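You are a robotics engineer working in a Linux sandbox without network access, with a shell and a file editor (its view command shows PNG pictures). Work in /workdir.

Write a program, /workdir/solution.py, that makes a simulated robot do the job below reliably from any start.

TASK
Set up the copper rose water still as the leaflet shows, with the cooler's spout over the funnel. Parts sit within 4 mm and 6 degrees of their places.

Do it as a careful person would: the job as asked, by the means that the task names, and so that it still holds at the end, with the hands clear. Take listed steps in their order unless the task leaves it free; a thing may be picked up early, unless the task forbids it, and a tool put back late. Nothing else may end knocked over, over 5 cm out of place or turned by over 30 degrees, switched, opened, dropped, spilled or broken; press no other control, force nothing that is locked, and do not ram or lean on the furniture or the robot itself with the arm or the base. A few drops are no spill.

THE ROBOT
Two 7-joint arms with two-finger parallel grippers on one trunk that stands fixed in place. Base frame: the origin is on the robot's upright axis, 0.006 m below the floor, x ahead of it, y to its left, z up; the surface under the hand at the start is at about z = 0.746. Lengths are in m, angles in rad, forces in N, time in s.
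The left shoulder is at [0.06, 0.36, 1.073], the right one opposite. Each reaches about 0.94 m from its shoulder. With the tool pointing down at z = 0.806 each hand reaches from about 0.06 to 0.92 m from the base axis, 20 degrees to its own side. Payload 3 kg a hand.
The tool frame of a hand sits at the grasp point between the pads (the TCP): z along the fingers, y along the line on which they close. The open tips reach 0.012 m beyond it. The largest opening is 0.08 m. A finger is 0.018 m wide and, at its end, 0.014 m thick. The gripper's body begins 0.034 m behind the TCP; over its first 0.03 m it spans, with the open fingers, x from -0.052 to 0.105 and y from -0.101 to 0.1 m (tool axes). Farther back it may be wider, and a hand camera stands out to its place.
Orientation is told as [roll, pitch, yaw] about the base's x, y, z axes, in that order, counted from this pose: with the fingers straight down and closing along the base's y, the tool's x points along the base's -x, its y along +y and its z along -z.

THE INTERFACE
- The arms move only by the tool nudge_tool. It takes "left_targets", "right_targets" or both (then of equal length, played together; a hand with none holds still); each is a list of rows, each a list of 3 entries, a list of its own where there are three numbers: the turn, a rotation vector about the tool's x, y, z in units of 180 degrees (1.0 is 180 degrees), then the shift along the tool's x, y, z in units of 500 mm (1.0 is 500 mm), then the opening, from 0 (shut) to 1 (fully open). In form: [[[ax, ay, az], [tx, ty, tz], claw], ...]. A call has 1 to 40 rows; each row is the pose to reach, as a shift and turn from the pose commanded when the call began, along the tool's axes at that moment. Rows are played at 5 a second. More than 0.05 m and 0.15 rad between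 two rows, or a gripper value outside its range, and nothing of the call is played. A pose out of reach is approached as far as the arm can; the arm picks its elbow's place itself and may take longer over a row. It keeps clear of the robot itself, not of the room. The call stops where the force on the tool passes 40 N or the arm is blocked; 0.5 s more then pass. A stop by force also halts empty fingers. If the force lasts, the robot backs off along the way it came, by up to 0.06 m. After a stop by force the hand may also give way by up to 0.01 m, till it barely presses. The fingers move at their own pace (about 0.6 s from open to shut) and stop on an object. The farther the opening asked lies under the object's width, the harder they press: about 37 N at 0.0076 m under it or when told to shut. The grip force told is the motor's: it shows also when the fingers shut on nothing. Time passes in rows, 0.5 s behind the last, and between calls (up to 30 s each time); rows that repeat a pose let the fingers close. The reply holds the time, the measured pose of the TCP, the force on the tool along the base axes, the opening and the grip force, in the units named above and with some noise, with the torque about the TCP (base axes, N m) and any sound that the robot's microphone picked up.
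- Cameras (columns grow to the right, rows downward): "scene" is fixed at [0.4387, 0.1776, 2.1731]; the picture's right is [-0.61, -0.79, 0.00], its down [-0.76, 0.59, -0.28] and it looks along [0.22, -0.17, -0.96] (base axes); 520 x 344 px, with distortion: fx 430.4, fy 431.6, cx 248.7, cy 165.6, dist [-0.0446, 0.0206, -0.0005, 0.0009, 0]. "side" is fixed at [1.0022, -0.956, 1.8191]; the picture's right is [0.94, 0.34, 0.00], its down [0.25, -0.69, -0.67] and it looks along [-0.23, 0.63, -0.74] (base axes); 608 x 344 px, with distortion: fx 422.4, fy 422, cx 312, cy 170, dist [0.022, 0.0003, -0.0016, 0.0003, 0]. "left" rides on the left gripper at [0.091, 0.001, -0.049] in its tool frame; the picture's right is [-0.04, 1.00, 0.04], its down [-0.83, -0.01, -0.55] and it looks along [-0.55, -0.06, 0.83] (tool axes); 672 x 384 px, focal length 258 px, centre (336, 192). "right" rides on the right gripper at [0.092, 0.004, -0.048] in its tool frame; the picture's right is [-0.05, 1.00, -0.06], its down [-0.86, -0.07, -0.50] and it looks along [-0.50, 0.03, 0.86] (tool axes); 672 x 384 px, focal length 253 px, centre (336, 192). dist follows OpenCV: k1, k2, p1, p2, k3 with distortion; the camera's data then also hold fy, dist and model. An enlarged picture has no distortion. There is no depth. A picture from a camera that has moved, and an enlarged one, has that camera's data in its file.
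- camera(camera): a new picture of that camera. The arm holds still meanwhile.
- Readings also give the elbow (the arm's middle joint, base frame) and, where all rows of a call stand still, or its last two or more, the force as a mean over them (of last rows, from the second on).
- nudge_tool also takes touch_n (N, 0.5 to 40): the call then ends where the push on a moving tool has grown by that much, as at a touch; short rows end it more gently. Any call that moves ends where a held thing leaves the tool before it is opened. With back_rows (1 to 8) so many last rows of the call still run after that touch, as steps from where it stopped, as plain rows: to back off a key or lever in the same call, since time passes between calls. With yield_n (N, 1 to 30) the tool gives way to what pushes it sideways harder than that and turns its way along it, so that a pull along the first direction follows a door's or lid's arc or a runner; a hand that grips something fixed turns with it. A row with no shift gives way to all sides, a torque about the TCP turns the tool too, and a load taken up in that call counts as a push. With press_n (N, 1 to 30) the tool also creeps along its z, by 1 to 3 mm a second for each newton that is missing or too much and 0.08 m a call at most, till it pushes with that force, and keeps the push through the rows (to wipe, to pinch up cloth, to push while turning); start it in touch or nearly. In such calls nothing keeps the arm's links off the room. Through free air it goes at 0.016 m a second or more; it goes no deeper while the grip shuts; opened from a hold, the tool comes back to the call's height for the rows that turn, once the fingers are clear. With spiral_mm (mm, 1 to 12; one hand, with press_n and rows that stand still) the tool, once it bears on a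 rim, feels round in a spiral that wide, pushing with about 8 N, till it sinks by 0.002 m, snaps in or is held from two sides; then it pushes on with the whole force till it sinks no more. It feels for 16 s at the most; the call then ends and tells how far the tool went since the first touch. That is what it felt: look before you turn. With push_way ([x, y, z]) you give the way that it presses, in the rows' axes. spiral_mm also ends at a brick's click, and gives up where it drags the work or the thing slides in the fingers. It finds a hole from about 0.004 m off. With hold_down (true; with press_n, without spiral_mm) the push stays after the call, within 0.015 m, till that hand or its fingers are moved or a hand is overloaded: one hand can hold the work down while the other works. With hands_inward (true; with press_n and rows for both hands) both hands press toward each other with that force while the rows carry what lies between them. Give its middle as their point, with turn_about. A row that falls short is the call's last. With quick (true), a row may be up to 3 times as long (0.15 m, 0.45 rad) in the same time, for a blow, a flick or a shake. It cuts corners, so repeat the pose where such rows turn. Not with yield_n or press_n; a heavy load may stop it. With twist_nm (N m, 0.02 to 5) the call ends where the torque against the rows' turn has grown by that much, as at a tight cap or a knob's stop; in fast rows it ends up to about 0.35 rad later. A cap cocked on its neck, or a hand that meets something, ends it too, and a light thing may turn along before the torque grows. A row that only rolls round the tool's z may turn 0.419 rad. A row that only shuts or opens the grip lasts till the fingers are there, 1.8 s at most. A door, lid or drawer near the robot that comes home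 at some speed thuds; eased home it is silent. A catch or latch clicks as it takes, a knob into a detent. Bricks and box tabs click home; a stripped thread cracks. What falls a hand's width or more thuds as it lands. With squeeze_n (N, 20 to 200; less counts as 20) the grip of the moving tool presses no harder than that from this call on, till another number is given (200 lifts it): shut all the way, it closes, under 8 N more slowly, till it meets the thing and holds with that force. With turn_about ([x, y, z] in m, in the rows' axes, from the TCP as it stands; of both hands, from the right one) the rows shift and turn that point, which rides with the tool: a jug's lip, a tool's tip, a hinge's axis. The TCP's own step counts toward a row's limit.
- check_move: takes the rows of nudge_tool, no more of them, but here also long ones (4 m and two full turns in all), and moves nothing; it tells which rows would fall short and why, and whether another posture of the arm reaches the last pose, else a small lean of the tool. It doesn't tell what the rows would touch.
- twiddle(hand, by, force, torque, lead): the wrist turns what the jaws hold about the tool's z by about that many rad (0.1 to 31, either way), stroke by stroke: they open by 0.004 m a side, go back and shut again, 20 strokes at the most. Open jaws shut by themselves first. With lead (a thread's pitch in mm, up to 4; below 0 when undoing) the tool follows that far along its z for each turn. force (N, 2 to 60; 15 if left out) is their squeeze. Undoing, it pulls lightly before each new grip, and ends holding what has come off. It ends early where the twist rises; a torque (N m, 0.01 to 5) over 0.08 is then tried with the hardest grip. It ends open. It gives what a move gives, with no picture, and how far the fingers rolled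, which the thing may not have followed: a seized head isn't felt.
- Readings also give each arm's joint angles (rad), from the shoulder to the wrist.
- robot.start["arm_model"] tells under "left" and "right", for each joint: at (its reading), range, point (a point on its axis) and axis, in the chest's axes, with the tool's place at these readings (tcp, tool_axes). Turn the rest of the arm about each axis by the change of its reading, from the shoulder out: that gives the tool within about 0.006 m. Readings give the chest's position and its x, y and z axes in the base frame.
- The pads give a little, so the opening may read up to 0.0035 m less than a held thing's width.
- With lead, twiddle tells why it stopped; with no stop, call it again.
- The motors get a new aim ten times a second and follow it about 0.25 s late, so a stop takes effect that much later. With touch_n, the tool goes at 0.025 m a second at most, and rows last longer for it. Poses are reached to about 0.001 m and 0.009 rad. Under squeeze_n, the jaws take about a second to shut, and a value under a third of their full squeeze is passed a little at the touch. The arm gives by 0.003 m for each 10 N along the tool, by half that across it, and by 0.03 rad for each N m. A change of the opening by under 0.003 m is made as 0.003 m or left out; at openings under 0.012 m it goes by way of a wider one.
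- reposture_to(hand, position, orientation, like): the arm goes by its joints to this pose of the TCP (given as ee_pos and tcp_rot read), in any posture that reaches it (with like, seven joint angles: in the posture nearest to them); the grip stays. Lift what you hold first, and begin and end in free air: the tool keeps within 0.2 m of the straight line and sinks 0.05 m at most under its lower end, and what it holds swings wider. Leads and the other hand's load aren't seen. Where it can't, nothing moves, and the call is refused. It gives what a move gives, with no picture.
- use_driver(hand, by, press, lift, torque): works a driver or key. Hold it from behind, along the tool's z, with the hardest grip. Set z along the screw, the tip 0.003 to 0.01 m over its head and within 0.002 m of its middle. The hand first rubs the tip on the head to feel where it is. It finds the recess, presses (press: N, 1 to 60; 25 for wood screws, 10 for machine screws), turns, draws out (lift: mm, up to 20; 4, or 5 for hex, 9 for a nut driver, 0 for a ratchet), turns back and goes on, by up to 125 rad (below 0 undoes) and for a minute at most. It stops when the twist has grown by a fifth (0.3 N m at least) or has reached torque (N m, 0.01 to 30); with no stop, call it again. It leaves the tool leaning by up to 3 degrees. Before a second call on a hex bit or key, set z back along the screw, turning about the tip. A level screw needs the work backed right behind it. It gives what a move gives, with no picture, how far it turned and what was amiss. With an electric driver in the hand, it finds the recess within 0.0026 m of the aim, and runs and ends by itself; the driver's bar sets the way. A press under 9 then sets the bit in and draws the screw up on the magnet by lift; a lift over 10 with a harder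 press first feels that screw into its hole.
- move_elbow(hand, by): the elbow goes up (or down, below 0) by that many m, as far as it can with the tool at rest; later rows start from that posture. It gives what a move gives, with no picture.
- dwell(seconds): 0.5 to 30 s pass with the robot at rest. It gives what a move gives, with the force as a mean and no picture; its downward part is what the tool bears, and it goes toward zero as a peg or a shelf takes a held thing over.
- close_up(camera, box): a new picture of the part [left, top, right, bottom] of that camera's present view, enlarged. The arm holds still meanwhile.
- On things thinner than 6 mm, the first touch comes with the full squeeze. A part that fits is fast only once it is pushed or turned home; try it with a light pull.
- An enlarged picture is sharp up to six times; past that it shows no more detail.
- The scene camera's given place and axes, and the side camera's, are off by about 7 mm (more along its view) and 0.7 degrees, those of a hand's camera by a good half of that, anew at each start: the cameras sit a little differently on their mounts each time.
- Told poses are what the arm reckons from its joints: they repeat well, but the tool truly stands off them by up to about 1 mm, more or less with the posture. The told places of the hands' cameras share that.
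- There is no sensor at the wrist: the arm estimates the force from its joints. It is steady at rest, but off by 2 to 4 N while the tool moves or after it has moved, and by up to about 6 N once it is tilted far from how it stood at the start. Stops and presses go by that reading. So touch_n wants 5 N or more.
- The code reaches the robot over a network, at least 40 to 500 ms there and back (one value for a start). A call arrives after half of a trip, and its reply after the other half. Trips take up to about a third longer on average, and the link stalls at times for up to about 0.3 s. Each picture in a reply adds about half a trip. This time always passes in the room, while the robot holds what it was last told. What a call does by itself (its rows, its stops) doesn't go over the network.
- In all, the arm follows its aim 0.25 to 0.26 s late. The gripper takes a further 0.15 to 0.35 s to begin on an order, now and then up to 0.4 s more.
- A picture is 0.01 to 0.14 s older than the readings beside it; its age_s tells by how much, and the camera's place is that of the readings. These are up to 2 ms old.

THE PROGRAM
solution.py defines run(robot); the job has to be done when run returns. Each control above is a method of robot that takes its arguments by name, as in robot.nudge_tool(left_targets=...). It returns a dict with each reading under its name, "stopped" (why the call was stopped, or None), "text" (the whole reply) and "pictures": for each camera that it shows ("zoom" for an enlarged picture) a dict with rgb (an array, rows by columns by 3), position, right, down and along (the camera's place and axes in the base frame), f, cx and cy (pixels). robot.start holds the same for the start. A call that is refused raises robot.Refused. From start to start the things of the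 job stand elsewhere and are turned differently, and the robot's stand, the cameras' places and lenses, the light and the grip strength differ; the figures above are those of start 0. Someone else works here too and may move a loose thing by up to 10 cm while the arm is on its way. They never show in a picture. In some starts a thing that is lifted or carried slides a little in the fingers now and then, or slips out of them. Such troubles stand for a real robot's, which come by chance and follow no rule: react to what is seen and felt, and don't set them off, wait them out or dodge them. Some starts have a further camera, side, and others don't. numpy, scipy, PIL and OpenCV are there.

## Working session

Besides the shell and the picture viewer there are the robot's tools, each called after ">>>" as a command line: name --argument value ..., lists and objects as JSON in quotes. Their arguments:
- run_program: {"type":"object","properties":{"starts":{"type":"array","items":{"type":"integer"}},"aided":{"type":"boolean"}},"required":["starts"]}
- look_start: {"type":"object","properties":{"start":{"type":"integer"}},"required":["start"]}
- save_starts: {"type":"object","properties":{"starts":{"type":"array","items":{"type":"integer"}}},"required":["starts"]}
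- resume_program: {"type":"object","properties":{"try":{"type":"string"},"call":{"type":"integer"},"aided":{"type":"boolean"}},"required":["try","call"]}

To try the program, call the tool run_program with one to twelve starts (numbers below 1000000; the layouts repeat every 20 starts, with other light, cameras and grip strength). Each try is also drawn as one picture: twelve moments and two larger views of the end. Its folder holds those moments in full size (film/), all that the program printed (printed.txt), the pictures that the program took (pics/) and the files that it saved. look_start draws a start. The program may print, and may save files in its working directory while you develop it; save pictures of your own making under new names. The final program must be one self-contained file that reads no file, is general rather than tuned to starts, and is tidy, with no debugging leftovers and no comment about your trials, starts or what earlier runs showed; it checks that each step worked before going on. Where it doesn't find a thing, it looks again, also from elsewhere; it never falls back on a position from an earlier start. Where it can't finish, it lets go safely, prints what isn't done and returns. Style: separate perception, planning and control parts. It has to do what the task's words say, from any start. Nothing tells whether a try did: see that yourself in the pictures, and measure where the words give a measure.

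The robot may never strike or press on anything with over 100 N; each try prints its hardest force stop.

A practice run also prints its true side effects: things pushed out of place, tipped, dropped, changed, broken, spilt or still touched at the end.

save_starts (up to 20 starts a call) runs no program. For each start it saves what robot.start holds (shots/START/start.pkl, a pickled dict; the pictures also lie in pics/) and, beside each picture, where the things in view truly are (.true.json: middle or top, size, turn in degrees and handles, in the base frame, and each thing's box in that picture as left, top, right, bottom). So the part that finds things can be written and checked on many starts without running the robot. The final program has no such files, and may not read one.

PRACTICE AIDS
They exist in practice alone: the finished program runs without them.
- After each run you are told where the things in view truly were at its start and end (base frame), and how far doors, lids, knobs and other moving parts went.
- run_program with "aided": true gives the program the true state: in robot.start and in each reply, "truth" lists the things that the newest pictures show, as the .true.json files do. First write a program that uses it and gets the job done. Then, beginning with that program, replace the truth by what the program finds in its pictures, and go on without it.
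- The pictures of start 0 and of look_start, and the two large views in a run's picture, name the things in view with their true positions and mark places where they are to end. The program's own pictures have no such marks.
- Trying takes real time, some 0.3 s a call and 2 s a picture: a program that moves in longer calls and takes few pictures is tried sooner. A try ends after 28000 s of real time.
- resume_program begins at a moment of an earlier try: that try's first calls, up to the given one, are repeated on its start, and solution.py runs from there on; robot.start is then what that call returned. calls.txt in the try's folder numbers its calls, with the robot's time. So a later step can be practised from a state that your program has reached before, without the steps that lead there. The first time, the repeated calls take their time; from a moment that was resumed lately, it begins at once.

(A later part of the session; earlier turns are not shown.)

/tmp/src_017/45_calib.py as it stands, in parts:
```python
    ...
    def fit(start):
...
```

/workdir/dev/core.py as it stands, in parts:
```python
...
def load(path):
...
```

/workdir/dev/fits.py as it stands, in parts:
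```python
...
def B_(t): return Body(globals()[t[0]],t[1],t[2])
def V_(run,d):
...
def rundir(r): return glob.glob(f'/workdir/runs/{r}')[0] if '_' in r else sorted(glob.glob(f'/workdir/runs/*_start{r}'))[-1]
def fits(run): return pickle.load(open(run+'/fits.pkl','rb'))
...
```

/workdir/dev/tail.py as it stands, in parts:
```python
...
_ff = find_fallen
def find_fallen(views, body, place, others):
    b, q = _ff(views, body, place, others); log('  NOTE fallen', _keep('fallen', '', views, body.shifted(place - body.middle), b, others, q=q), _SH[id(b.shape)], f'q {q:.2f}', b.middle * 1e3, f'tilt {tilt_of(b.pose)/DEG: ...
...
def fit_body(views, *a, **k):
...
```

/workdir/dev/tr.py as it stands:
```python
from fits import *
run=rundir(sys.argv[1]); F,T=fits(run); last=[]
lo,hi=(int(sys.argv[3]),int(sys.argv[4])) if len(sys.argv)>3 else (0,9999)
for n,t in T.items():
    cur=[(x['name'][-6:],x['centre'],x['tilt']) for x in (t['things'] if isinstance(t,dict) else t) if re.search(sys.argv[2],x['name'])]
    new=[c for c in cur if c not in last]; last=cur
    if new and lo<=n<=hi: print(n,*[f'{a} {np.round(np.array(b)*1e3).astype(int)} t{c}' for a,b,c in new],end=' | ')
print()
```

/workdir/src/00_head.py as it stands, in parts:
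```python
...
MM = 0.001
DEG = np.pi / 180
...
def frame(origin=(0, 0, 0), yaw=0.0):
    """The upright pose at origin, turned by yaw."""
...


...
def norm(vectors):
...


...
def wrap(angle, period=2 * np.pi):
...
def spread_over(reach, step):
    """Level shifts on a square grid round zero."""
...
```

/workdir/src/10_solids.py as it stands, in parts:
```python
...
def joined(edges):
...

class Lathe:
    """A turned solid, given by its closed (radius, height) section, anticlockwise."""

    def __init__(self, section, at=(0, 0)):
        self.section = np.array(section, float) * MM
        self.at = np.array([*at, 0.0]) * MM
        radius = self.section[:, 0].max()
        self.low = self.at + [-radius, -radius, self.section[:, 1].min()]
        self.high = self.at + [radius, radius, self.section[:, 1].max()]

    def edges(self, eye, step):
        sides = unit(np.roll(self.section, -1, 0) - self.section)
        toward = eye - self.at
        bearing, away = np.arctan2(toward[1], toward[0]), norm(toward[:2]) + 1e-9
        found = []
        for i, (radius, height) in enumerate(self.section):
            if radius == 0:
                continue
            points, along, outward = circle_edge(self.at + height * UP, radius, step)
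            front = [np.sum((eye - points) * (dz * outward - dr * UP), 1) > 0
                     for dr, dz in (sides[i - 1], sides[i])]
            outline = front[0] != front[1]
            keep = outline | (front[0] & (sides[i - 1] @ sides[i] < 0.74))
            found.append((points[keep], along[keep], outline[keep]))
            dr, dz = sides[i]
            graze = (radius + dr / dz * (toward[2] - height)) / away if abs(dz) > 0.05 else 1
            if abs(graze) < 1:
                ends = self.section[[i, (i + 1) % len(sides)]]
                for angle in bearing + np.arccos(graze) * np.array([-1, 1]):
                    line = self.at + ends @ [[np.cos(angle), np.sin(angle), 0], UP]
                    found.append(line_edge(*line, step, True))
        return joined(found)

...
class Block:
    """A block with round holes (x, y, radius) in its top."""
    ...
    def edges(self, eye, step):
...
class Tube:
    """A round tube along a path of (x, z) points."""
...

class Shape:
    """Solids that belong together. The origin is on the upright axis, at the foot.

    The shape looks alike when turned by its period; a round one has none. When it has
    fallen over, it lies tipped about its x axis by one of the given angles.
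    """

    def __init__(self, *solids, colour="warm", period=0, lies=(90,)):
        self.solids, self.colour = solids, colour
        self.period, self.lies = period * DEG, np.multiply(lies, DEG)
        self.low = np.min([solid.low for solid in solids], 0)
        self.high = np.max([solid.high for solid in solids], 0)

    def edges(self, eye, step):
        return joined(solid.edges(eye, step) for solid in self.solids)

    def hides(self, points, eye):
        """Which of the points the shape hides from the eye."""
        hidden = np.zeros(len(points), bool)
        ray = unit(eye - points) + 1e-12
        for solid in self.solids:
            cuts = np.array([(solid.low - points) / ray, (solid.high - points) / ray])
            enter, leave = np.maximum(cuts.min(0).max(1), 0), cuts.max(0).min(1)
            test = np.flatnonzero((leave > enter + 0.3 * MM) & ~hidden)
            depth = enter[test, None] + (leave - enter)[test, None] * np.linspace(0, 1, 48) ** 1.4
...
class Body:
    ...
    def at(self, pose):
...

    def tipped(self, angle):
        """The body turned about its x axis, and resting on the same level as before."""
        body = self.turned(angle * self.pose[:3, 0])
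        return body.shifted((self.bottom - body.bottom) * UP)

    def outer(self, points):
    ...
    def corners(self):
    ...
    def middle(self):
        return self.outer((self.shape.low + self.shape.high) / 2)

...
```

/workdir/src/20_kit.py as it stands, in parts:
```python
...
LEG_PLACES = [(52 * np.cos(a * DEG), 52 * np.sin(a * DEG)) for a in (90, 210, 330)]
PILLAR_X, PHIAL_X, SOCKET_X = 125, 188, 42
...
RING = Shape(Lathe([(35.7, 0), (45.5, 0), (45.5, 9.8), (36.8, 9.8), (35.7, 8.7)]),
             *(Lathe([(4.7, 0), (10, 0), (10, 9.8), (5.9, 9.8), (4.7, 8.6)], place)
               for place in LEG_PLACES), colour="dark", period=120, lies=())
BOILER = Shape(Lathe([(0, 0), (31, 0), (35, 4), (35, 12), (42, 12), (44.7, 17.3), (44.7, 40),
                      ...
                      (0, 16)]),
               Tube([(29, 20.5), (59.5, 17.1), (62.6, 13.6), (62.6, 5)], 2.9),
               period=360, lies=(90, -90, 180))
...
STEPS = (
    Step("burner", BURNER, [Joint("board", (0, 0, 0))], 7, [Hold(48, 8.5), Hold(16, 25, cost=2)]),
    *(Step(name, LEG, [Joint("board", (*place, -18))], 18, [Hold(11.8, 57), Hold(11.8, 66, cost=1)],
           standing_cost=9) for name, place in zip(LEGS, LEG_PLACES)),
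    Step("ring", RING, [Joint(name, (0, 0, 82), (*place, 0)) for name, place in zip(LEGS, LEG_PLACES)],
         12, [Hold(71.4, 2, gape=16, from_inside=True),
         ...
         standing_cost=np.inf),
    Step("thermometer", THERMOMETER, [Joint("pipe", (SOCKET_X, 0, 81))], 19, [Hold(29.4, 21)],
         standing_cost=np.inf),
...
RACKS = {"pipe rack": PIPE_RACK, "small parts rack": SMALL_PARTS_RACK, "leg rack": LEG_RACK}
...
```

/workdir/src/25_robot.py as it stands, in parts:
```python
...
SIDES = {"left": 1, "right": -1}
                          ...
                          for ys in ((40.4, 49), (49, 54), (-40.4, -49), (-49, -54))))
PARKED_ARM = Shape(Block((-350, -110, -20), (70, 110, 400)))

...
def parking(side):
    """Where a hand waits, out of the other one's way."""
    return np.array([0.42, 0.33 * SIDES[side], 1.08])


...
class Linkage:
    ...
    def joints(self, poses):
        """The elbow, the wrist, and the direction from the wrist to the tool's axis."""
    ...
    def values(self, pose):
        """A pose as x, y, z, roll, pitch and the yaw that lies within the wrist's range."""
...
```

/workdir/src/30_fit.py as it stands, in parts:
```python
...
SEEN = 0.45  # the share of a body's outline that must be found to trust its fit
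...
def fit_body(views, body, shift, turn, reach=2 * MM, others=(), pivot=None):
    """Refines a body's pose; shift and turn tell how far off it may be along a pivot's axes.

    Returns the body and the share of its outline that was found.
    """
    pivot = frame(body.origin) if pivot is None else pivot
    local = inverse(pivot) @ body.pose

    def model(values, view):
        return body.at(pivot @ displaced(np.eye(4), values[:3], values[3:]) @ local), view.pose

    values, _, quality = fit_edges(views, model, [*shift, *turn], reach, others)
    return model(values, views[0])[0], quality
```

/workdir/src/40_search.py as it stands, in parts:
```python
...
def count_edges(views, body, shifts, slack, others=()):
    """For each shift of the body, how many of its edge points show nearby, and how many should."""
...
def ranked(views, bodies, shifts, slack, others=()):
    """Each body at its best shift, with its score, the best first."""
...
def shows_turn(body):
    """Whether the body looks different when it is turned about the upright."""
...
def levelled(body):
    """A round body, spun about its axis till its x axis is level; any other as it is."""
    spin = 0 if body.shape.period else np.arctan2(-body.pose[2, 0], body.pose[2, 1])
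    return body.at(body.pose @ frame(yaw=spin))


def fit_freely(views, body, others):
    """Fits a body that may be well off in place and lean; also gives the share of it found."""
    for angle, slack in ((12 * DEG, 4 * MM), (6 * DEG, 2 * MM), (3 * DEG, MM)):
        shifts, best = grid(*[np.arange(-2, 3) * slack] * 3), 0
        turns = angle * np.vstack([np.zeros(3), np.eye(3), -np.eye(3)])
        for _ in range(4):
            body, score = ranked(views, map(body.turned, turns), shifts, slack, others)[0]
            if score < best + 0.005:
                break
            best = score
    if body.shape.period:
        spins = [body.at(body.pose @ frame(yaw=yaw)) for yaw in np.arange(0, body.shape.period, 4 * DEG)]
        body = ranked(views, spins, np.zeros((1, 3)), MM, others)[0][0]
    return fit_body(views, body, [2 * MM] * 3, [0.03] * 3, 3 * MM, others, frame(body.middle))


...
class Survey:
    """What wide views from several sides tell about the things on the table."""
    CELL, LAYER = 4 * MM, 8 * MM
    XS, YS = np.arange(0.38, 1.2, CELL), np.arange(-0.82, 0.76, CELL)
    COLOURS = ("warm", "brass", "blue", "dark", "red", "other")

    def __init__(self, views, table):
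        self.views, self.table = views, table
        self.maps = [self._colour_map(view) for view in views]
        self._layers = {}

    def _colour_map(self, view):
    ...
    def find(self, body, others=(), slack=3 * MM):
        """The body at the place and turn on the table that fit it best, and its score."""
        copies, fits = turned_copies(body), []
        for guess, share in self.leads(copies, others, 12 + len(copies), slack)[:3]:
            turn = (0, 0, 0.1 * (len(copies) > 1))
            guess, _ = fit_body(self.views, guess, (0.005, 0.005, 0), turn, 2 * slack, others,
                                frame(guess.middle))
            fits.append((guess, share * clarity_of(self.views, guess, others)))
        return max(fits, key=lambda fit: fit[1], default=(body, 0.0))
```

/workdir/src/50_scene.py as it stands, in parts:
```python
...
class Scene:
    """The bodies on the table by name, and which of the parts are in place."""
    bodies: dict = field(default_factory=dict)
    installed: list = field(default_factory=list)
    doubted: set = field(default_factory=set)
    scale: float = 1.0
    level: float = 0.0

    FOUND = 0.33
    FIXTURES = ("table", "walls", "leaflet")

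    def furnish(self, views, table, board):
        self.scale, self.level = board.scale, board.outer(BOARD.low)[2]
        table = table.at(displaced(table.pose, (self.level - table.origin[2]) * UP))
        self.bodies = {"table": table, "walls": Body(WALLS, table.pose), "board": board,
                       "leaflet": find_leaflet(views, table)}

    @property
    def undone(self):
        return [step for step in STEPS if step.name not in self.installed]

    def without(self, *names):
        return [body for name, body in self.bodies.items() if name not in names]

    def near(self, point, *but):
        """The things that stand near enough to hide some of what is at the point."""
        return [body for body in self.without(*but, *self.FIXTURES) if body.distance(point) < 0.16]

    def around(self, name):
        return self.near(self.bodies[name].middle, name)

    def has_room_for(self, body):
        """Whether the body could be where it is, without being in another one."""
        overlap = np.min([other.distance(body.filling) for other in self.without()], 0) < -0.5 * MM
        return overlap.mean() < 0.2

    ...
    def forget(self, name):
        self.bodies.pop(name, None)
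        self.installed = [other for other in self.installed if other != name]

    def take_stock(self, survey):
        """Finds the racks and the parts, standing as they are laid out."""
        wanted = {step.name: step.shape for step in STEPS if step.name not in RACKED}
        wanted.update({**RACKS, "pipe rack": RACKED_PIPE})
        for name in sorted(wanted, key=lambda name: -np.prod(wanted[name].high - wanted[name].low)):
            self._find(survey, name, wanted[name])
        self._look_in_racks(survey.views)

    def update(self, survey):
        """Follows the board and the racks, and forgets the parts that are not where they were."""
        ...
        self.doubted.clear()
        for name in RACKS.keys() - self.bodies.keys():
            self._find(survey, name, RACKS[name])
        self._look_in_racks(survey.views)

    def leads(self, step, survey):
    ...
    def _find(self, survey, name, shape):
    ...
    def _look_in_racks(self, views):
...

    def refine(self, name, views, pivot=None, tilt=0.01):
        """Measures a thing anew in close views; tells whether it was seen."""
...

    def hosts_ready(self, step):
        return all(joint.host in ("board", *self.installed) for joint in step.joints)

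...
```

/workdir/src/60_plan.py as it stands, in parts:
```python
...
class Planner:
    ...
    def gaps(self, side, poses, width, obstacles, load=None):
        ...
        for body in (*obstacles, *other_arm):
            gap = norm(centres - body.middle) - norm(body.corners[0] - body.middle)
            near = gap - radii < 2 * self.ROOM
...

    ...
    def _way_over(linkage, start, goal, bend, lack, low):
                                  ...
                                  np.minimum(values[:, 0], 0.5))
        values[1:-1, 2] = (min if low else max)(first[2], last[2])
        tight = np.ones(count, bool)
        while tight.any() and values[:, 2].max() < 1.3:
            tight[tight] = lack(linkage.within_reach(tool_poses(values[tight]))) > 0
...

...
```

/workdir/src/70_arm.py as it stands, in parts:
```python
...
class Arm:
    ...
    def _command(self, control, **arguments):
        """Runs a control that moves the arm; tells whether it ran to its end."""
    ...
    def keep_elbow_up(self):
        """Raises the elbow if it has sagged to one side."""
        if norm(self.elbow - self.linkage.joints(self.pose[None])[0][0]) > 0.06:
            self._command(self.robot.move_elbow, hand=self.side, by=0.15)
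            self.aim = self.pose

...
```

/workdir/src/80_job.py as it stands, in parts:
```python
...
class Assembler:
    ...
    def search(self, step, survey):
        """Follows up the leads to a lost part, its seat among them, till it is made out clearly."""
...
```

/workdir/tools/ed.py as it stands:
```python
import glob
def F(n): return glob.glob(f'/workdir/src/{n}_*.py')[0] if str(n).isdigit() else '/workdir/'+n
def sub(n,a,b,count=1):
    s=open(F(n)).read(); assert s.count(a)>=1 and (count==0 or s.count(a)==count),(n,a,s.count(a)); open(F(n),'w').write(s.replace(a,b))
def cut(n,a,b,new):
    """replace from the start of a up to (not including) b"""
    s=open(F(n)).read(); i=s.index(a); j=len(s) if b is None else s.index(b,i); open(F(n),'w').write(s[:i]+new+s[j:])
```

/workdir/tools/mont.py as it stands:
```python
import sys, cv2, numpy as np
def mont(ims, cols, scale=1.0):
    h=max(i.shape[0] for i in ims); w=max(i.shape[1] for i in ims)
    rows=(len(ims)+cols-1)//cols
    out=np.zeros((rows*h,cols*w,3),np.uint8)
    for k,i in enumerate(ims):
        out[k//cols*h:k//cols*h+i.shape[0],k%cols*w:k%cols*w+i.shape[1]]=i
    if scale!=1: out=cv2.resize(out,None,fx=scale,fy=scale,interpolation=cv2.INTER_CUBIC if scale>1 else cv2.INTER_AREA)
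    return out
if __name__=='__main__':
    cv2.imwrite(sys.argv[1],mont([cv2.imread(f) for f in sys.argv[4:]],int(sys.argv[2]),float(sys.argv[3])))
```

```bash
cd /workdir && cat dev/core.py dev/fits.py dev/plan.py
```

```text
import sys,glob,pickle,re; sys.path[:0]=['/workdir/dev','/workdir/tools']
for _f in sorted(glob.glob('/workdir/src/*.py')): exec(compile(open(_f).read(),_f,'exec'))
from mont import mont
np.set_printoptions(precision=2,suppress=True,linewidth=170)
def load(path):
    L=pickle.load(open(path,'rb'))
    for p in L: p['rgb']=cv2.imdecode(p['rgb'],1)
    return L
def draw(view,bodies,others=(),k=1,im=None):
    im=cv2.resize(view.rgb[...,::-1],None,fx=k,fy=k,interpolation=cv2.INTER_CUBIC) if im is None else im
    for b in bodies:
        _,px,_,o=view.trace(b,max(MM,5*view.pixel_size(b.middle)/k),[x for x in others if x is not b])
        for p,f in zip(px[view.shows(px)],o[view.shows(px)]): cv2.circle(im,tuple(np.round(((p+.5)*k-.5)*16).astype(int)),13,(0,255,0) if f else (255,255,0),-1,cv2.LINE_AA,4)
    return im
def fit_dims(make,d0,groups,reach=2*MM,sd=1.0,shift=(3e-3,)*3,turn=(.02,)*3):
    """groups: list of [views, pose]; each has its own free pose. d in mm."""
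    d=np.array(d0,float); d0=d.copy(); n=len(d); X=np.zeros((len(groups),6)); sp=np.r_[shift,turn]+1e-9
    for tol in np.r_[np.geomspace(reach/2,.25*MM,7),.25*MM,.25*MM]:
        for it in range(2):
            S=make(d); Sd=[make(d+1e-4*e) for e in np.eye(n)]
            N=np.diag(np.r_[np.ones(n)/np.square(sd),np.concatenate([1/(sp if len(g_)<4 else np.array(g_[3]))**2 for g_ in groups])]); g=-N@np.r_[d-d0,X.ravel()]; Q=[]
            for gi,(views,pose,scale,*_) in enumerate(groups):
                B=lambda x,S=S: Body(S,displaced(pose,x[:3],x[3:]),scale); b=B(X[gi])
                for v in views:
                    m=EdgeMatch(v,b,3*tol); step=np.clip(5*m.pixel,MM,4*MM); eye=b.inner(v.eye)
                    if not len(m.points): continue
                    allp=S.edges(eye,step)[0]; from scipy.spatial import cKDTree
                    J=np.zeros((len(m.points),len(g)))
                    for j,s in enumerate(Sd):
                        q=s.edges(eye,step)[0]; dist,idx=cKDTree(q).query(m.points)
                        J[:,j]=np.where(dist<5e-6,np.sum((v.project(b.outer(q[idx]))-m.pixels)*m.normals,1)/1e-4,0)
                    for j in range(6): J[:,n+gi*6+j]=m.shift(B(X[gi]+1e-6*np.eye(6)[j]))/1e-6
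                    gap,tr=m.nearest(np.zeros(len(J)),tol); w=tr*np.where(m.outline,1,.4)/max(tol/m.pixel,1)**2/2
                    N+=(J.T*w)@J; g+=J.T@(w*gap); Q.append(m.nearest(np.zeros(len(J)),.5*MM)[1][m.outline].mean())
            dx=np.linalg.solve(N,g); d+=dx[:n]; X+=dx[n:].reshape(-1,6)
    S=make(d)
    return d,np.sqrt(np.diag(np.linalg.inv(N)))[:n],[Body(S,displaced(p,x[:3],x[3:]),sc) for (_,p,sc,*_),x in zip(groups,X)],np.array(Q)
import json
NAMES={'spirit burner':'BURNER','tripod leg':'LEG','tripod ring':'RING','copper boiler':'BOILER','sieve plate':'PLATE','copper column':'COLUMN','petal sieve':'PETALS','copper dome':'DOME','wooden pillar':'PILLAR','blue phial':'PHIAL','small funnel':'FUNNEL','copper cooler':'COOLER','cooling coil':'COIL','swan neck pipe':'PIPE'}
def true_body(t,s):
    S=globals()[NAMES[t['name']]]
    return Body(S,frame(t['centre'],t['yaw']*DEG)@frame(-(S.low+S.high)/2*s),s)
def truths(st): return json.load(open(f'/workdir/shots/{st%20}/pics/000_side.true.json'))['things']
def survey_log(st): return load(f'/workdir/runs/{"007" if st<10 else "008"}_start{st}/log.pkl')
def mkview(p,M=np.eye(4)):
    pos,R,w,_=p['arms'][p['cam']]; T=frame(pos); T[:3,:3]=R
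    return View(p,M,fingers(T,w))
from core import *
import os
def B_(t): return Body(globals()[t[0]],t[1],t[2])
def V_(run,d):
    v=View.__new__(View); v.rgb=np.ascontiguousarray(cv2.imread(f'{run}/v/{d["file"]}')[...,::-1]); v.size=np.array(v.rgb.shape[1::-1]); v.pose,v.told,v.focal,v.centre=d['pose'],d['told'],d['focal'],d['centre']; v.screens=tuple(map(B_,d['screens'])); v._responses={}; return v
def rundir(r): return glob.glob(f'/workdir/runs/{r}')[0] if '_' in r else sorted(glob.glob(f'/workdir/runs/*_start{r}'))[-1]
def fits(run): return pickle.load(open(run+'/fits.pkl','rb'))
if __name__=='__main__':
    run=rundir(sys.argv[1]); F,_=fits(run); ims=[]
    for a in sys.argv[3:]:
        i,_,k=a.partition(':'); f=F[int(i)]
        for d in (f['views'] if not k else [f['views'][int(j)] for j in k.split(',')]):
            v=V_(run,d); ims.append(draw(v,[B_(f['b'])],[B_(o) for o in f['others']]) if 'b' in f else v.rgb[...,::-1].copy())
            cv2.putText(ims[-1],a,(5,20),0,.7,(255,0,255),2)
    c=int(sys.argv[2]); cv2.imwrite('/workdir/pics/m.png',mont(ims,c,min(1,2.2/c)))
from core import *
import time,os
B=pickle.load(open('dev/boards.pkl','rb'))
st0=pickle.load(open('shots/0/start.pkl','rb'))
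def scene_of(st,fresh=False):
    f=f'dev/scene{st}.pkl'; names={id(v):k for k,v in globals().items() if isinstance(v,Shape)}
    if fresh or not os.path.exists(f):
        L=survey_log(st); V=[mkview(p,B[st,p['cam']][0]) for p in L if p['tag']=='full']
        t,q=find_table(V,.746); S=Scene(); S.furnish(V,t,Body(BOARD,B[st,'left'][1],B[st,'left'][2])); S.take_stock(Survey(V,S.bodies["table"]))
        err=[min([norm((b.origin-true_body(t,S.scale).origin)[:2]) for b in S.bodies.values() if b.shape is true_body(t,1).shape]+[9]) for t in truths(st)]
        print(st,'table',round(q,2),t.origin*1e3,'leaf',S.bodies['leaflet'].scale.round(2),'n',len(S.bodies),'err',round(max(err)*1e3,1),'gone',S.gone(V,.55),[n for v in V for n in S.gone([v],.35)])
        pickle.dump((S.scale,S.level,{k:(names[id(b.shape)],b.pose,b.scale) for k,b in S.bodies.items()}),open(f,'wb'))
    S=Scene.__new__(Scene); S.scale,S.level,b=pickle.load(open(f,'rb')); S.bodies={k:Body(globals()[n],p,s) for k,(n,p,s) in b.items()}; S.installed=[]; S.doubted=set()
    return S
def simulate(S):
    P=Planner(S,{h:Linkage(h,st0) for h in SIDES}); o=[]
    def do(T):
        b=S.bodies[T.step.name]
        if T.side is None: o.append(T.step.name+' INF'); S.bodies[T.step.name]=b.at(S.goal(T.step)); return
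        v=P.linkages[T.side].values(b.pose@T.grip); k=T.step.holds.index(T.hold)
        if abs(v[4])>31*DEG or k or T.spot is not None or T.cost>6.5: o.append(f'{T.step.name[:4]} {T.side[0]}{v[4]/DEG:.0f}{"*"*k}:{T.cost:.0f}'+('>' if T.spot is not None else '')+('>' if T.sliding else ''))
        S.bodies.update(S.moved(T.sliding or [T.step.name],(S.goal(T.step) if T.spot is None else T.spot)@inverse(b.pose)))
    T=P.board_move()
    if T: do(T)
    for step in STEPS:
        for k in range(4):
            T=P.transfer(step); do(T)
            if T.spot is None: break
        S.installed.append(step.name)
    return o
if __name__=='__main__':
  for a in sys.argv[1:]:
    st,*j=map(int,a.split(':')); S=scene_of(st); t0=time.time()
    if j:
        M=scene_of(j[0]).bodies['table'].pose@inverse(S.bodies['table'].pose); S.bodies=S.moved(list(S.bodies),M); S.level=S.bodies['table'].origin[2]
    print(a,*simulate(S),f'({time.time()-t0:.0f}s)',flush=True)
```

```bash
cd /workdir && sed -n '464,472p' runs/018_start6/calls.txt | cut -c1-400; cat > /tmp/a.py <<'E'
import sys; sys.path.insert(0,'/workdir/dev')
from fits import *
F,T=fits(rundir('018_start6'))
for n,t in T.items():
    if 455<=n<=480:
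        print(n,[(x['name'][-6:],np.round(np.array(x['centre'])*1e3,1),x.get('yaw'),x['tilt']) for x in (t['things'] if isinstance(t,dict) else t) if re.search('cooler|funnel|pillar',x['name'])])
E
python /tmp/a.py; grep -c "passed" runs/018_start*/log.txt; grep "passed" runs/01[78]_start*/log.txt | cut -c1-170
```

```text
464 1091.3 s close_up
465 1094.2 s nudge_tool
466 1097.4 s nudge_tool
467 1098.2 s nudge_tool
468 1098.5 s close_up
469 1101.4 s nudge_tool
470 1103.6 s nudge_tool
471 1103.9 s close_up
472 1106.8 s nudge_tool
455 [('pillar', array([ 809., -125.,  800.]), 168.0, 0), ('funnel', array([ 815., -188.,  822.]), -54.0, 0), ('cooler', array([ 790., -307.,  772.]), -95.0, 0)]
456 [('pillar', array([ 809., -125.,  800.]), 168.0, 0), ('funnel', array([ 815., -188.,  822.]), -54.0, 0), ('cooler', array([ 790., -307.,  772.]), -95.0, 0)]
457 [('pillar', array([ 809., -125.,  800.]), 168.0, 0), ('funnel', array([ 815., -188.,  822.]), -54.0, 0), ('cooler', array([ 790., -307.,  772.]), -95.0, 0)]
458 [('pillar', array([ 809., -125.,  800.]), 168.0, 0), ('funnel', array([ 815., -188.,  822.]), -54.0, 0), ('cooler', array([ 790., -307.,  772.]), -95.0, 0)]
459 [('pillar', array([ 809., -125.,  800.]), 168.0, 0), ('funnel', array([ 815., -188.,  822.]), -54.0, 0), ('cooler', array([ 790., -307.,  772.]), -95.0, 0)]
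460 [('pillar', array([ 809., -125.,  800.]), 168.0, 0), ('funnel', array([ 815., -188.,  822.]), -54.0, 0), ('cooler', array([ 790., -307.,  772.]), -95.0, 0)]
461 [('pillar', array([ 809., -125.,  800.]), 168.0, 0), ('funnel', array([ 815., -188.,  822.]), -54.0, 0), ('cooler', array([ 789., -307.,  801.]), -95.0, 0)]
462 [('pillar', array([ 809., -125.,  800.]), 168.0, 0), ('funnel', array([ 815., -188.,  822.]), -54.0, 0), ('cooler', array([ 789., -307.,  801.]), -95.0, 0)]
463 [('pillar', array([ 809., -125.,  800.]), 168.0, 0), ('funnel', array([ 815., -188.,  822.]), -54.0, 0), ('cooler', array([ 811., -142.,  921.]), -84.0, 0)]
464 [('pillar', array([ 809., -125.,  800.]), 168.0, 0), ('funnel', array([ 815., -188.,  822.]), -54.0, 0), ('cooler', array([ 811., -142.,  921.]), -84.0, 0)]
465 [('pillar', array([ 809., -125.,  800.]), 168.0, 0), ('funnel', array([ 815., -188.,  822.]), -54.0, 0), ('cooler', array([ 811., -142.,  900.]), -84.0, 0)]
466 [('pillar', array([ 809., -125.,  800.]), 168.0, 0), ('funnel', array([ 815., -188.,  822.]), -54.0, 0), ('cooler', array([ 811., -142.,  886.]), -84.0, 0)]
467 [('pillar', array([ 808., -126.,  800.]), 159.0, 0), ('funnel', array([ 815., -188.,  822.]), -54.0, 0), ('cooler', array([ 813., -143.,  886.]), -75.0, 0)]
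468 [('pillar', array([ 808., -126.,  800.]), 159.0, 0), ('funnel', array([ 815., -188.,  822.]), -54.0, 0), ('cooler', array([ 813., -143.,  886.]), -75.0, 0)]
469 [('pillar', array([ 808., -126.,  800.]), 159.0, 0), ('funnel', array([ 815., -188.,  822.]), -54.0, 0), ('cooler', array([ 813., -143.,  886.]), -75.0, 0)]
470 [('pillar', array([ 808., -126.,  800.]), 159.0, 0), ('funnel', array([ 815., -188.,  822.]), -54.0, 0), ('cooler', array([ 813., -143.,  886.]), -75.0, 0)]
471 [('pillar', array([ 808., -126.,  800.]), 159.0, 0), ('funnel', array([ 815., -188.,  822.]), -54.0, 0), ('cooler', array([ 813., -143.,  886.]), -75.0, 0)]
472 [('pillar', array([ 808., -126.,  800.]), 159.0, 0), ('funnel', array([ 815., -188.,  822.]), -54.0, 0), ('cooler', array([ 813., -143.,  886.]), -75.0, 0)]
473 [('pillar', array([ 808., -126.,  800.]), 159.0, 0), ('funnel', array([ 815., -188.,  822.]), -54.0, 0), ('cooler', array([ 813., -143.,  886.]), -75.0, 0)]
474 [('pillar', array([ 808., -126.,  800.]), 159.0, 0), ('funnel', array([ 815., -188.,  822.]), -54.0, 0), ('cooler', array([ 813., -143.,  886.]), -75.0, 0)]
475 [('pillar', array([ 808., -126.,  800.]), 159.0, 0), ('funnel', array([ 815., -188.,  822.]), -54.0, 0), ('cooler', array([ 813., -143.,  886.]), -75.0, 0)]
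476 [('pillar', array([ 808., -126.,  800.]), 159.0, 0), ('funnel', array([ 815., -188.,  822.]), -54.0, 0), ('cooler', array([ 813., -143.,  886.]), -75.0, 0)]
477 [('pillar', array([ 808., -126.,  800.]), 159.0, 0), ('funnel', array([ 815., -188.,  822.]), -54.0, 0), ('cooler', array([ 813., -143.,  886.]), -75.0, 0)]
478 [('pillar', array([ 808., -126.,  800.]), 159.0, 0), ('funnel', array([ 815., -188.,  822.]), -54.0, 0), ('cooler', array([ 813., -143.,  886.]), -75.0, 0)]
479 [('pillar', array([ 808., -126.,  800.]), 159.0, 0), ('funnel', array([ 815., -188.,  822.]), -54.0, 0), ('cooler', array([ 813., -143.,  886.]), -75.0, 0)]
480 [('pillar', array([ 808., -126.,  800.]), 159.0, 0), ('funnel', array([ 815., -188.,  822.]), -54.0, 0), ('cooler', array([ 813., -143.,  886.]), -75.0, 0)]
runs/018_start1/log.txt:0
runs/018_start14/log.txt:0
runs/018_start3/log.txt:0
runs/018_start4/log.txt:0
runs/018_start6/log.txt:1
runs/018_start7/log.txt:0
runs/018_start6/log.txt: 881      mv c467 t1098 r n5  [ 808.4 -124.9  907.8] [ 0.1 -5.8 46.1] F [-0.2  0.8  0.6] w 70.3 q [ 0.4  0.9 -0.1  1.1  0.2  1.  -0.6] STOP stoppe
```

```bash
cd /workdir && cat dev/plan0.out dev/plan1.out | cut -c1-200; grep -h "== thermo" runs/01[78]_start*/log.txt | cut -c1-90; python - <<'E'
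import pickle,numpy as np
s=pickle.load(open('/workdir/shots/0/start.pkl','rb'))
m=s['arm_model']['left']
print(np.round(m['range'],2).tolist()); print(np.round(m['at'],2))
E
```

```text
burner       lP lP lP lP P P
first leg    csP sP lP lP sP X[21:sieve,third]
second leg   lP clP clP lP lP P
third leg    X[21:board] lP lP X[12:board] P lP
boiler       X[52:] lP lP X[79:] X[15:] X[61:]
sieve plate  X[15:] lP clP X[22:] lP X[42:]
column       P lP P P P X[34:]
petal sieve  lP lP P lP lP X[take ok,4]
dome         P P lP lP P lP
phial        P sP lP lP sP cP
pillar       X[19:] X[19:leafl] sP X[17:] X[13:] X[17:]
funnel       P P P cP X[18:phial] X[13:small]
cooler       X[31:board,funne] X[take ok,4](24s) lsP P X[72:] sP
coil         lP lP lP lP X[22:] P
pipe         X[15:] P X[-11:] lP X[take ok,10] X[take ok,12]
thermometer  P lP P lP X[20:funne] X[28:]
burner       lP sP lP lP X[25:secon] sP
first leg    X[20:] X[19:] cP X[25:secon,third] lsP X[26:burne]
second leg   X[24:] clP lP lP lP clP
third leg    X[30:] clP P P clP P
boiler       cP lP X[12:] X[48:] cP X[21:]
sieve plate  X[38:] lP lP X[33:] lP lP
column       P X[23:] lP P X[33:ring] P
petal sieve  lP lP lP P P lP
dome         X[15:coole] P P P P lP
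phial        cP cP lP sP clP lP
pillar       P P lP P X[-12:board] lP
funnel       P lP X[12:] X[13:] P lP
cooler       sP lP sP lP sP sP
coil         X[25:] lP P X[15:leg r,funne] lP P
pipe         lP lP X[26:] lP X[take ok,13] X[13:]
thermometer  lP P P P X[12:small] P
1413 == thermometer right hold 0 cost 3.6 pitch,yaw [ 18. 168.] 
 788 == thermometer right hold 0 cost 3.5 pitch,yaw [18.  61.5] 
 930 == thermometer right hold 0 cost 4.9 pitch,yaw [ 30.  178.6] 
1004 == thermometer right hold 0 cost 3.7 pitch,yaw [-12.   -0.2] 
 939 == thermometer right hold 0 cost 3.9 pitch,yaw [18.  72.9] 
 990 == thermometer right hold 0 cost 3.9 pitch,yaw [ 18.  104.1] 
1059 == thermometer right hold 0 cost 3.9 pitch,yaw [ 18.  134.1] 
1118 == thermometer right hold 0 cost 3.9 pitch,yaw [ 18.  134.1] 
1183 == thermometer right hold 0 cost 3.9 pitch,yaw [ 18.  134.1] 
1244 == thermometer right hold 0 cost 3.9 pitch,yaw [ 18.  134.1] 
1305 == thermometer right hold 0 cost 3.9 pitch,yaw [ 18.  134.1] 
1368 == thermometer right hold 0 cost 3.9 pitch,yaw [ 18.  134.1] 
1425 == thermometer right hold 0 cost 3.9 pitch,yaw [ 18.  134.1] 
1032 == thermometer right hold 0 cost 3.7 pitch,yaw [18.   0.7] 
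1061 == thermometer right hold 0 cost 5.4 pitch,yaw [36.   1.3] 
1302 == thermometer left hold 0 cost 2.6 pitch,yaw [ 18.4 -18.3] 
[[-2.86, 2.86], [-1.73, 1.73], [-2.86, 2.86], [0.1, 3.04], [-2.86, 2.86], [-0.58, 3.12], [-3.65, 2.08]]
[ 0.2   0.1   0.1   2.05 -0.01  0.99  0.3 ]
```

```bash
cd /workdir && cp -r src /tmp/src018 && cat > /tmp/e.py <<'E'
from ed import *
cut(10,'class Shape:','    def edges(self, eye, step):\n        return joined(solid','''class Shape:
    """Solids that belong together. The origin is on the upright axis, at the foot.

    The shape looks alike when turned by its period; a round one has none. Lugs are the
    small solids by which alone a nearly round shape shows its turn. When it has fallen
    over, a shape lies tipped about its x axis by one of the given angles.
    """

    def __init__(self, *solids, lugs=(), colour="warm", period=0, lies=(90,)):
        self.solids, self.colour = (*solids, *lugs), colour
        self.lugs = Shape(*lugs) if lugs else None
        self.period, self.lies = period * DEG, np.multiply(lies, DEG)
        self.low, self.high = extent(self.solids)
        self.middle = np.mean(extent(solids), 0)
        self.radius = norm(np.maximum(self.high - self.middle, self.middle - self.low))

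''')
sub(10,'''class Lathe:''','''def extent(solids):
    return np.min([solid.low for solid in solids], 0), np.max([solid.high for solid in solids], 0)


class Lathe:''')
sub(10,'self.outer((self.shape.low + self.shape.high) / 2)','self.outer(self.shape.middle)')
sub(10,'''    def tipped(self, angle):''','''    def spun(self, angle):
        """The body turned about its own axis."""
        return self.at(self.pose @ frame(yaw=angle))

    def tipped(self, angle):''')
sub(10,'''    @property
    def bottom(self):''','''    @property
    def lugs(self):
        return replace(self, shape=self.shape.lugs)

    @property
    def bottom(self):''')
sub(20,'''             *(Lathe([(4.7, 0), (10, 0), (10, 9.8), (5.9, 9.8), (4.7, 8.6)], place)
               for place in LEG_PLACES), colour''','''             lugs=[Lathe([(4.7, 0), (10, 0), (10, 9.8), (5.9, 9.8), (4.7, 8.6)], place)
                   for place in LEG_PLACES], colour''')
sub(20,'''               Tube([(29, 20.5), (59.5, 17.1), (62.6, 13.6), (62.6, 5)], 2.9),''','''               lugs=[Tube([(29, 20.5), (59.5, 17.1), (62.6, 13.6), (62.6, 5)], 2.9)],''')
sub(20,'(SOCKET_X, 0, 81))], 19','(SOCKET_X, 0, 82))], 19')
sub(25,'Block((-350, -110, -20), (70, 110, 400))','Block((-450, -110, -20), (70, 110, 400))')
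sub(25,'[0.42, 0.33 * SIDES[side], 1.08]','[0.45, 0.36 * SIDES[side], 1.33]')
sub(60,'norm(body.corners[0] - body.middle)','body.shape.radius * body.scale')
sub(40,'''    spin = 0 if body.shape.period else np.arctan2(-body.pose[2, 0], body.pose[2, 1])
    return body.at(body.pose @ frame(yaw=spin))
''','''    return body if body.shape.period else body.spun(np.arctan2(-body.pose[2, 0], body.pose[2, 1]))


def find_spin(views, body, others):
    """The body, spun about its axis if the pictures clearly show its lugs elsewhere."""
    if not body.shape.lugs:
        return body
    copies = [body.spun(angle) for angle in np.arange(0, body.shape.period, 2.5 * DEG)]
    found, total = np.transpose([count_edges(views, copy.lugs, np.zeros((1, 3)), MM, (copy, *others))
                                 for copy in copies])[0]
    evidence = found - 0.4 * total
    return copies[evidence.argmax()] if evidence.max() > evidence[0] + 3 else body
''')
cut(40,'    if body.shape.period:\n        spins','def find_fallen','''    return fit_body(views, find_spin(views, body, others), [2 * MM] * 3, [0.03] * 3, 3 * MM, others)


''')
sub(40,'''            guess, _ = fit_body(self.views, guess, (0.005, 0.005, 0), turn, 2 * slack, others,
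                                frame(guess.middle))
''','''            guess, _ = fit_body(self.views, guess, (0.005, 0.005, 0), turn, 2 * slack, others)
''')
sub(40,'''        return max(fits, key=lambda fit: fit[1], default=(body, 0.0))''','''        body, score = max(fits, key=lambda fit: fit[1], default=(body, 0.0))
        return find_spin(self.views, body, others), score''')
sub(30,'frame(body.origin) if pivot','frame(body.middle) if pivot')
E
PYTHONPATH=tools python /tmp/e.py && cat > dev/t6.py <<'E'
from fits import *
import time
for run in sorted(glob.glob('/workdir/runs/018_start*')):
    F,T=fits(run)
    for i,f in enumerate(F):
        if f['kind'] in('fit','load') and f['b'][0] in('COOLER','RING'):
            V=[V_(run,d) for d in f['views']]; b=B_(f['b']); O=[B_(o) for o in f['others']]; t0=time.time()
            copies=[b.spun(a) for a in np.arange(0,b.shape.period,2.5*DEG)]
            fo,to=np.transpose([count_edges(V,c.lugs,np.zeros((1,3)),MM,(c,*O)) for c in copies])[0]; e=fo-.4*to; k=e.argmax()
            far=abs(wrap((np.arange(len(e))-k)*2.5*DEG,b.shape.period))>12*DEG
            print(run[-7:],i,f['kind'],f['step'],f['b'][0],len(V),f'at0 {fo[0]:.0f}/{to[0]:.0f} e {e[0]:.1f} best {k*2.5} e {e[k]:.1f} other {e[far].max():.1f} {time.time()-t0:.1f}s')
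E
python dev/t6.py | grep -v "RING.*best 0.0"
```

```text
_start1 118 fit cooler COOLER 1 at0 33/34 e 19.3 best 0.0 e 19.3 other 0.0 0.3s
_start1 119 fit cooler COOLER 1 at0 33/36 e 18.9 best 0.0 e 18.9 other 1.7 0.2s
_start1 120 fit cooler COOLER 1 at0 34/37 e 19.6 best 0.0 e 19.6 other 1.1 0.2s
_start1 121 load cooler COOLER 1 at0 35/37 e 20.4 best 0.0 e 20.4 other 0.0 0.2s
_start1 122 load cooler COOLER 1 at0 35/37 e 20.6 best 0.0 e 20.6 other 8.5 0.2s
_start1 123 fit cooler COOLER 2 at0 66/71 e 37.9 best 0.0 e 37.9 other 0.9 0.6s
_start1 125 fit coil COOLER 2 at0 48/50 e 27.8 best 0.0 e 27.8 other 0.0 0.7s
_start3 109 fit cooler COOLER 1 at0 33/35 e 18.5 best 0.0 e 18.5 other 0.0 0.3s
_start3 110 fit cooler COOLER 1 at0 34/37 e 19.2 best 0.0 e 19.2 other 2.1 0.3s
_start3 111 fit cooler COOLER 1 at0 33/37 e 18.0 best 0.0 e 18.0 other 2.3 0.3s
_start3 112 load cooler COOLER 1 at0 34/37 e 19.2 best 0.0 e 19.2 other 0.0 0.2s
_start3 113 load cooler COOLER 1 at0 32/37 e 17.6 best 0.0 e 17.6 other 3.6 0.2s
_start3 114 fit cooler COOLER 2 at0 65/72 e 36.2 best 0.0 e 36.2 other 2.3 0.7s
_start3 116 fit coil COOLER 2 at0 61/65 e 34.8 best 0.0 e 34.8 other 2.1 0.6s
_start4 108 fit cooler COOLER 1 at0 1/26 e -9.3 best 232.5 e 7.4 other 1.1 0.2s
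_start4 109 fit cooler COOLER 1 at0 0/23 e -8.8 best 232.5 e 12.2 other 1.5 0.2s
_start4 110 fit cooler COOLER 1 at0 2/23 e -6.9 best 230.0 e 12.9 other 3.1 0.3s
_start4 111 load cooler COOLER 1 at0 0/23 e -9.1 best 232.5 e 12.7 other 1.4 0.2s
_start4 112 load cooler COOLER 1 at0 0/23 e -9.1 best 230.0 e 13.7 other 1.5 0.2s
_start4 113 fit cooler COOLER 2 at0 0/49 e -19.2 best 230.0 e 20.6 other 2.2 0.5s
_start4 116 fit cooler COOLER 1 at0 0/34 e -13.4 best 182.5 e 0.0 other 0.0 0.3s
_start4 117 fit cooler COOLER 1 at0 0/35 e -13.7 best 172.5 e 1.9 other 1.1 0.3s
_start4 118 fit cooler COOLER 1 at0 0/37 e -14.4 best 172.5 e 2.1 other 0.8 0.3s
_start4 119 load cooler COOLER 1 at0 0/37 e -14.5 best 160.0 e 0.0 other 0.0 0.3s
_start4 120 load cooler COOLER 1 at0 12/37 e -2.4 best 117.5 e 9.8 other 3.0 0.2s
_start4 121 fit cooler COOLER 2 at0 23/71 e -5.6 best 162.5 e 1.7 other 0.0 0.7s
_start4 123 fit coil COOLER 2 at0 16/51 e -4.8 best 230.0 e 34.8 other 1.2 0.7s
_start6 109 fit cooler COOLER 1 at0 33/36 e 18.5 best 0.0 e 18.5 other 2.2 0.3s
_start6 110 fit cooler COOLER 1 at0 33/37 e 17.8 best 0.0 e 17.8 other 2.1 0.3s
_start6 111 fit cooler COOLER 1 at0 35/37 e 20.4 best 0.0 e 20.4 other 2.1 0.3s
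_start6 112 load cooler COOLER 1 at0 35/37 e 20.2 best 0.0 e 20.2 other 1.6 0.2s
_start6 113 load cooler COOLER 1 at0 35/37 e 20.5 best 0.0 e 20.5 other 7.9 0.2s
_start6 114 fit cooler COOLER 2 at0 31/73 e 1.4 best 10.0 e 37.9 other 1.6 0.7s
_start6 116 fit coil COOLER 2 at0 23/34 e 9.6 best 7.5 e 27.2 other 0.3 0.6s
_start7 126 fit cooler COOLER 1 at0 34/37 e 19.3 best 0.0 e 19.3 other 2.3 0.3s
_start7 127 fit cooler COOLER 1 at0 35/37 e 20.1 best 0.0 e 20.1 other 2.3 0.3s
_start7 128 fit cooler COOLER 1 at0 36/38 e 20.5 best 0.0 e 20.5 other 2.0 0.3s
_start7 129 load cooler COOLER 1 at0 35/38 e 20.2 best 357.5 e 20.4 other 7.3 0.2s
_start7 130 load cooler COOLER 1 at0 35/38 e 20.3 best 0.0 e 20.3 other 9.2 0.2s
_start7 131 fit cooler COOLER 2 at0 70/75 e 39.5 best 0.0 e 39.5 other 16.0 0.7s
_start7 133 fit coil COOLER 2 at0 45/48 e 25.5 best 0.0 e 25.5 other 4.7 0.7s
```

```bash
cd /workdir && cat > /tmp/e.py <<'E'
from ed import *
cut(40,'def find_spin','def fit_freely','''def lug_evidence(views, body, others):
    """How many more edges show at the body's lugs than chance would put there."""
    found, total = count_edges(views, body.lugs, np.zeros((1, 3)), MM, (body, *others))
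    return found[0] - 0.4 * total[0]


def find_spin(views, body, others):
    """The body, spun about its axis if the pictures clearly show its lugs elsewhere."""
    if not body.shape.lugs:
        return body
    copies = [body.spun(angle) for angle in np.arange(0, body.shape.period, 2.5 * DEG)]
    evidence = np.array([lug_evidence(views, copy, others) for copy in copies])
    return copies[evidence.argmax()] if evidence.max() > evidence[0] + 3 else body


''')
sub(40,'np.arange(0.38, 1.2, CELL)','np.arange(0.38, 1.08, CELL)')
cut(50,'    def refine(','    def hosts_ready','''    def refine(self, name, views, pivot=None, tilt=0.01, twist=0):
        """Measures a thing anew in close views; tells whether it was seen."""
        body, others = self.bodies[name], self.around(name)
        pivot = frame(body.middle if pivot is None else pivot)
        spread = (2 * MM, 2 * MM, 1.5 * MM), (tilt, tilt, 0.03 if shows_turn(body) else 0)
        turns = [body.spun(angle * DEG) for angle in range(-twist, twist + 1)]
        guess = ranked(views, turns, spread_over(8 * MM, MM), MM, others)[0][0]
        starts = [guess] if norm(guess.origin - body.origin) < 2.5 * MM else [body, guess]
        body, quality = max((fit_body(views, find_spin(views, start, others), *spread, 3 * MM, others, pivot)
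                             for start in starts), key=lambda fit: fit[1])
        if quality > SEEN:
            self.bodies[name] = body
        return quality > SEEN

    def resting_on(self, name):
        """The steps whose parts are in place on the named one or higher up, the topmost last."""
        names = {name}
        for step in STEPS:
            if step.name in self.installed and any(joint.host in names for joint in step.joints):
                names.add(step.name)
                yield step

''')
sub(50,'''    doubted: set = field(default_factory=set)
''','''    doubted: set = field(default_factory=set)
    homes: dict = field(default_factory=dict)      # the poses in which things were first found
    last_seen: dict = field(default_factory=dict)  # where things were before they went missing
''')
sub(50,'''        self.bodies.pop(name, None)
''','''        self.last_seen[name] = self.bodies.pop(name).middle
''')
sub(50,'''            self._find(survey, name, wanted[name])
        self._look_in_racks(survey.views)
''','''            self._find(survey, name, wanted[name])
        self._look_in_racks(survey.views)
        self.homes = {name: body.pose for name, body in self.bodies.items()}
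''')
sub(50,'''        for name in RACKS.keys() - self.bodies.keys():
            self._find(survey, name, RACKS[name])
        self._look_in_racks(survey.views)
''','''        for name in RACKS.keys() - self.bodies.keys():
            self._find(survey, name, RACKS[name])
            self._look_in_racks(survey.views)
''')
sub(50,'overlap.mean() < 0.2','overlap.mean() < 0.3')
sub(70,'''        if norm(self.elbow - self.linkage.joints(self.pose[None])[0][0]) > 0.06:
            self._command(self.robot.move_elbow, hand=self.side, by=0.15)
''','''        sag = self.linkage.joints(self.pose[None])[0][0, 2] - self.elbow[2]
        if sag > 0.018:
            self._command(self.robot.move_elbow, hand=self.side, by=float(sag))
''')
sub(60,'''        values[1:-1, 2] = (min if low else max)(first[2], last[2])
''','''        lower, higher = sorted([first[2], last[2]])
        values[1:-1, 2] = lower if low else np.maximum(values[1:-1, 2], min(higher, 1.1))
''')
sub(60,'while tight.any() and values[:, 2].max() < 1.3:','while tight.any() and values[tight, 2].min() < 1.3:')
E
PYTHONPATH=tools python /tmp/e.py; grep -n "leads\|NOTE\|SETBACK" runs/018_start4/log.txt | cut -c1-200; grep -n "leads\|NOTE fallen" runs/018_start{1,3,7,14,6}/log.txt | cut -c1-220; python dev/tr.py 018_start4 nothing; ls runs/018_start4/film | tail -3
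```

```text
566:1014 NOTE SLIPOUT thermometer c575 [ 671.6 -248.4  831. ]
567:1014 SETBACK the right hand was stopped on its way
594:1074 SETBACK the thermometer is not where it was
628:1135 SETBACK the thermometer is not where it was
664:1199 SETBACK the thermometer is not where it was
700:1260 SETBACK the thermometer is not where it was
733:1321 SETBACK the thermometer is not where it was
767:1384 SETBACK the thermometer is not where it was
801:1441 SETBACK the thermometer is not where it was
runs/018_start7/log.txt:637:1205   leads thermometer [599.   -8.  755.3] [1182.   -58.   776.9] [1183.    80.   776.9] [1195.   -11.   755.3]
runs/018_start7/log.txt:644:1226   NOTE fallen #159 THERMOMETER q 0.61 [600.7  -5.9 755.2] tilt 1
runs/018_start7/log.txt:652:1246   NOTE fallen #160 THERMOMETER q 0.43 [ 823.    76.6 1053. ] tilt 167
runs/018_start7/log.txt:658:1263   NOTE fallen #161 THERMOMETER q 0.40 [1159.2  -43.3  788.5] tilt 78
runs/018_start7/log.txt:667:1283   NOTE fallen #162 THERMOMETER q 0.37 [1248.5   72.7  701.5] tilt 147
runs/018_start7/log.txt:676:1302   NOTE fallen #163 THERMOMETER q 0.43 [1232.8  -17.3  752. ] tilt 155

09_1389s.png
10_1630s.png
11_1905s.png
```

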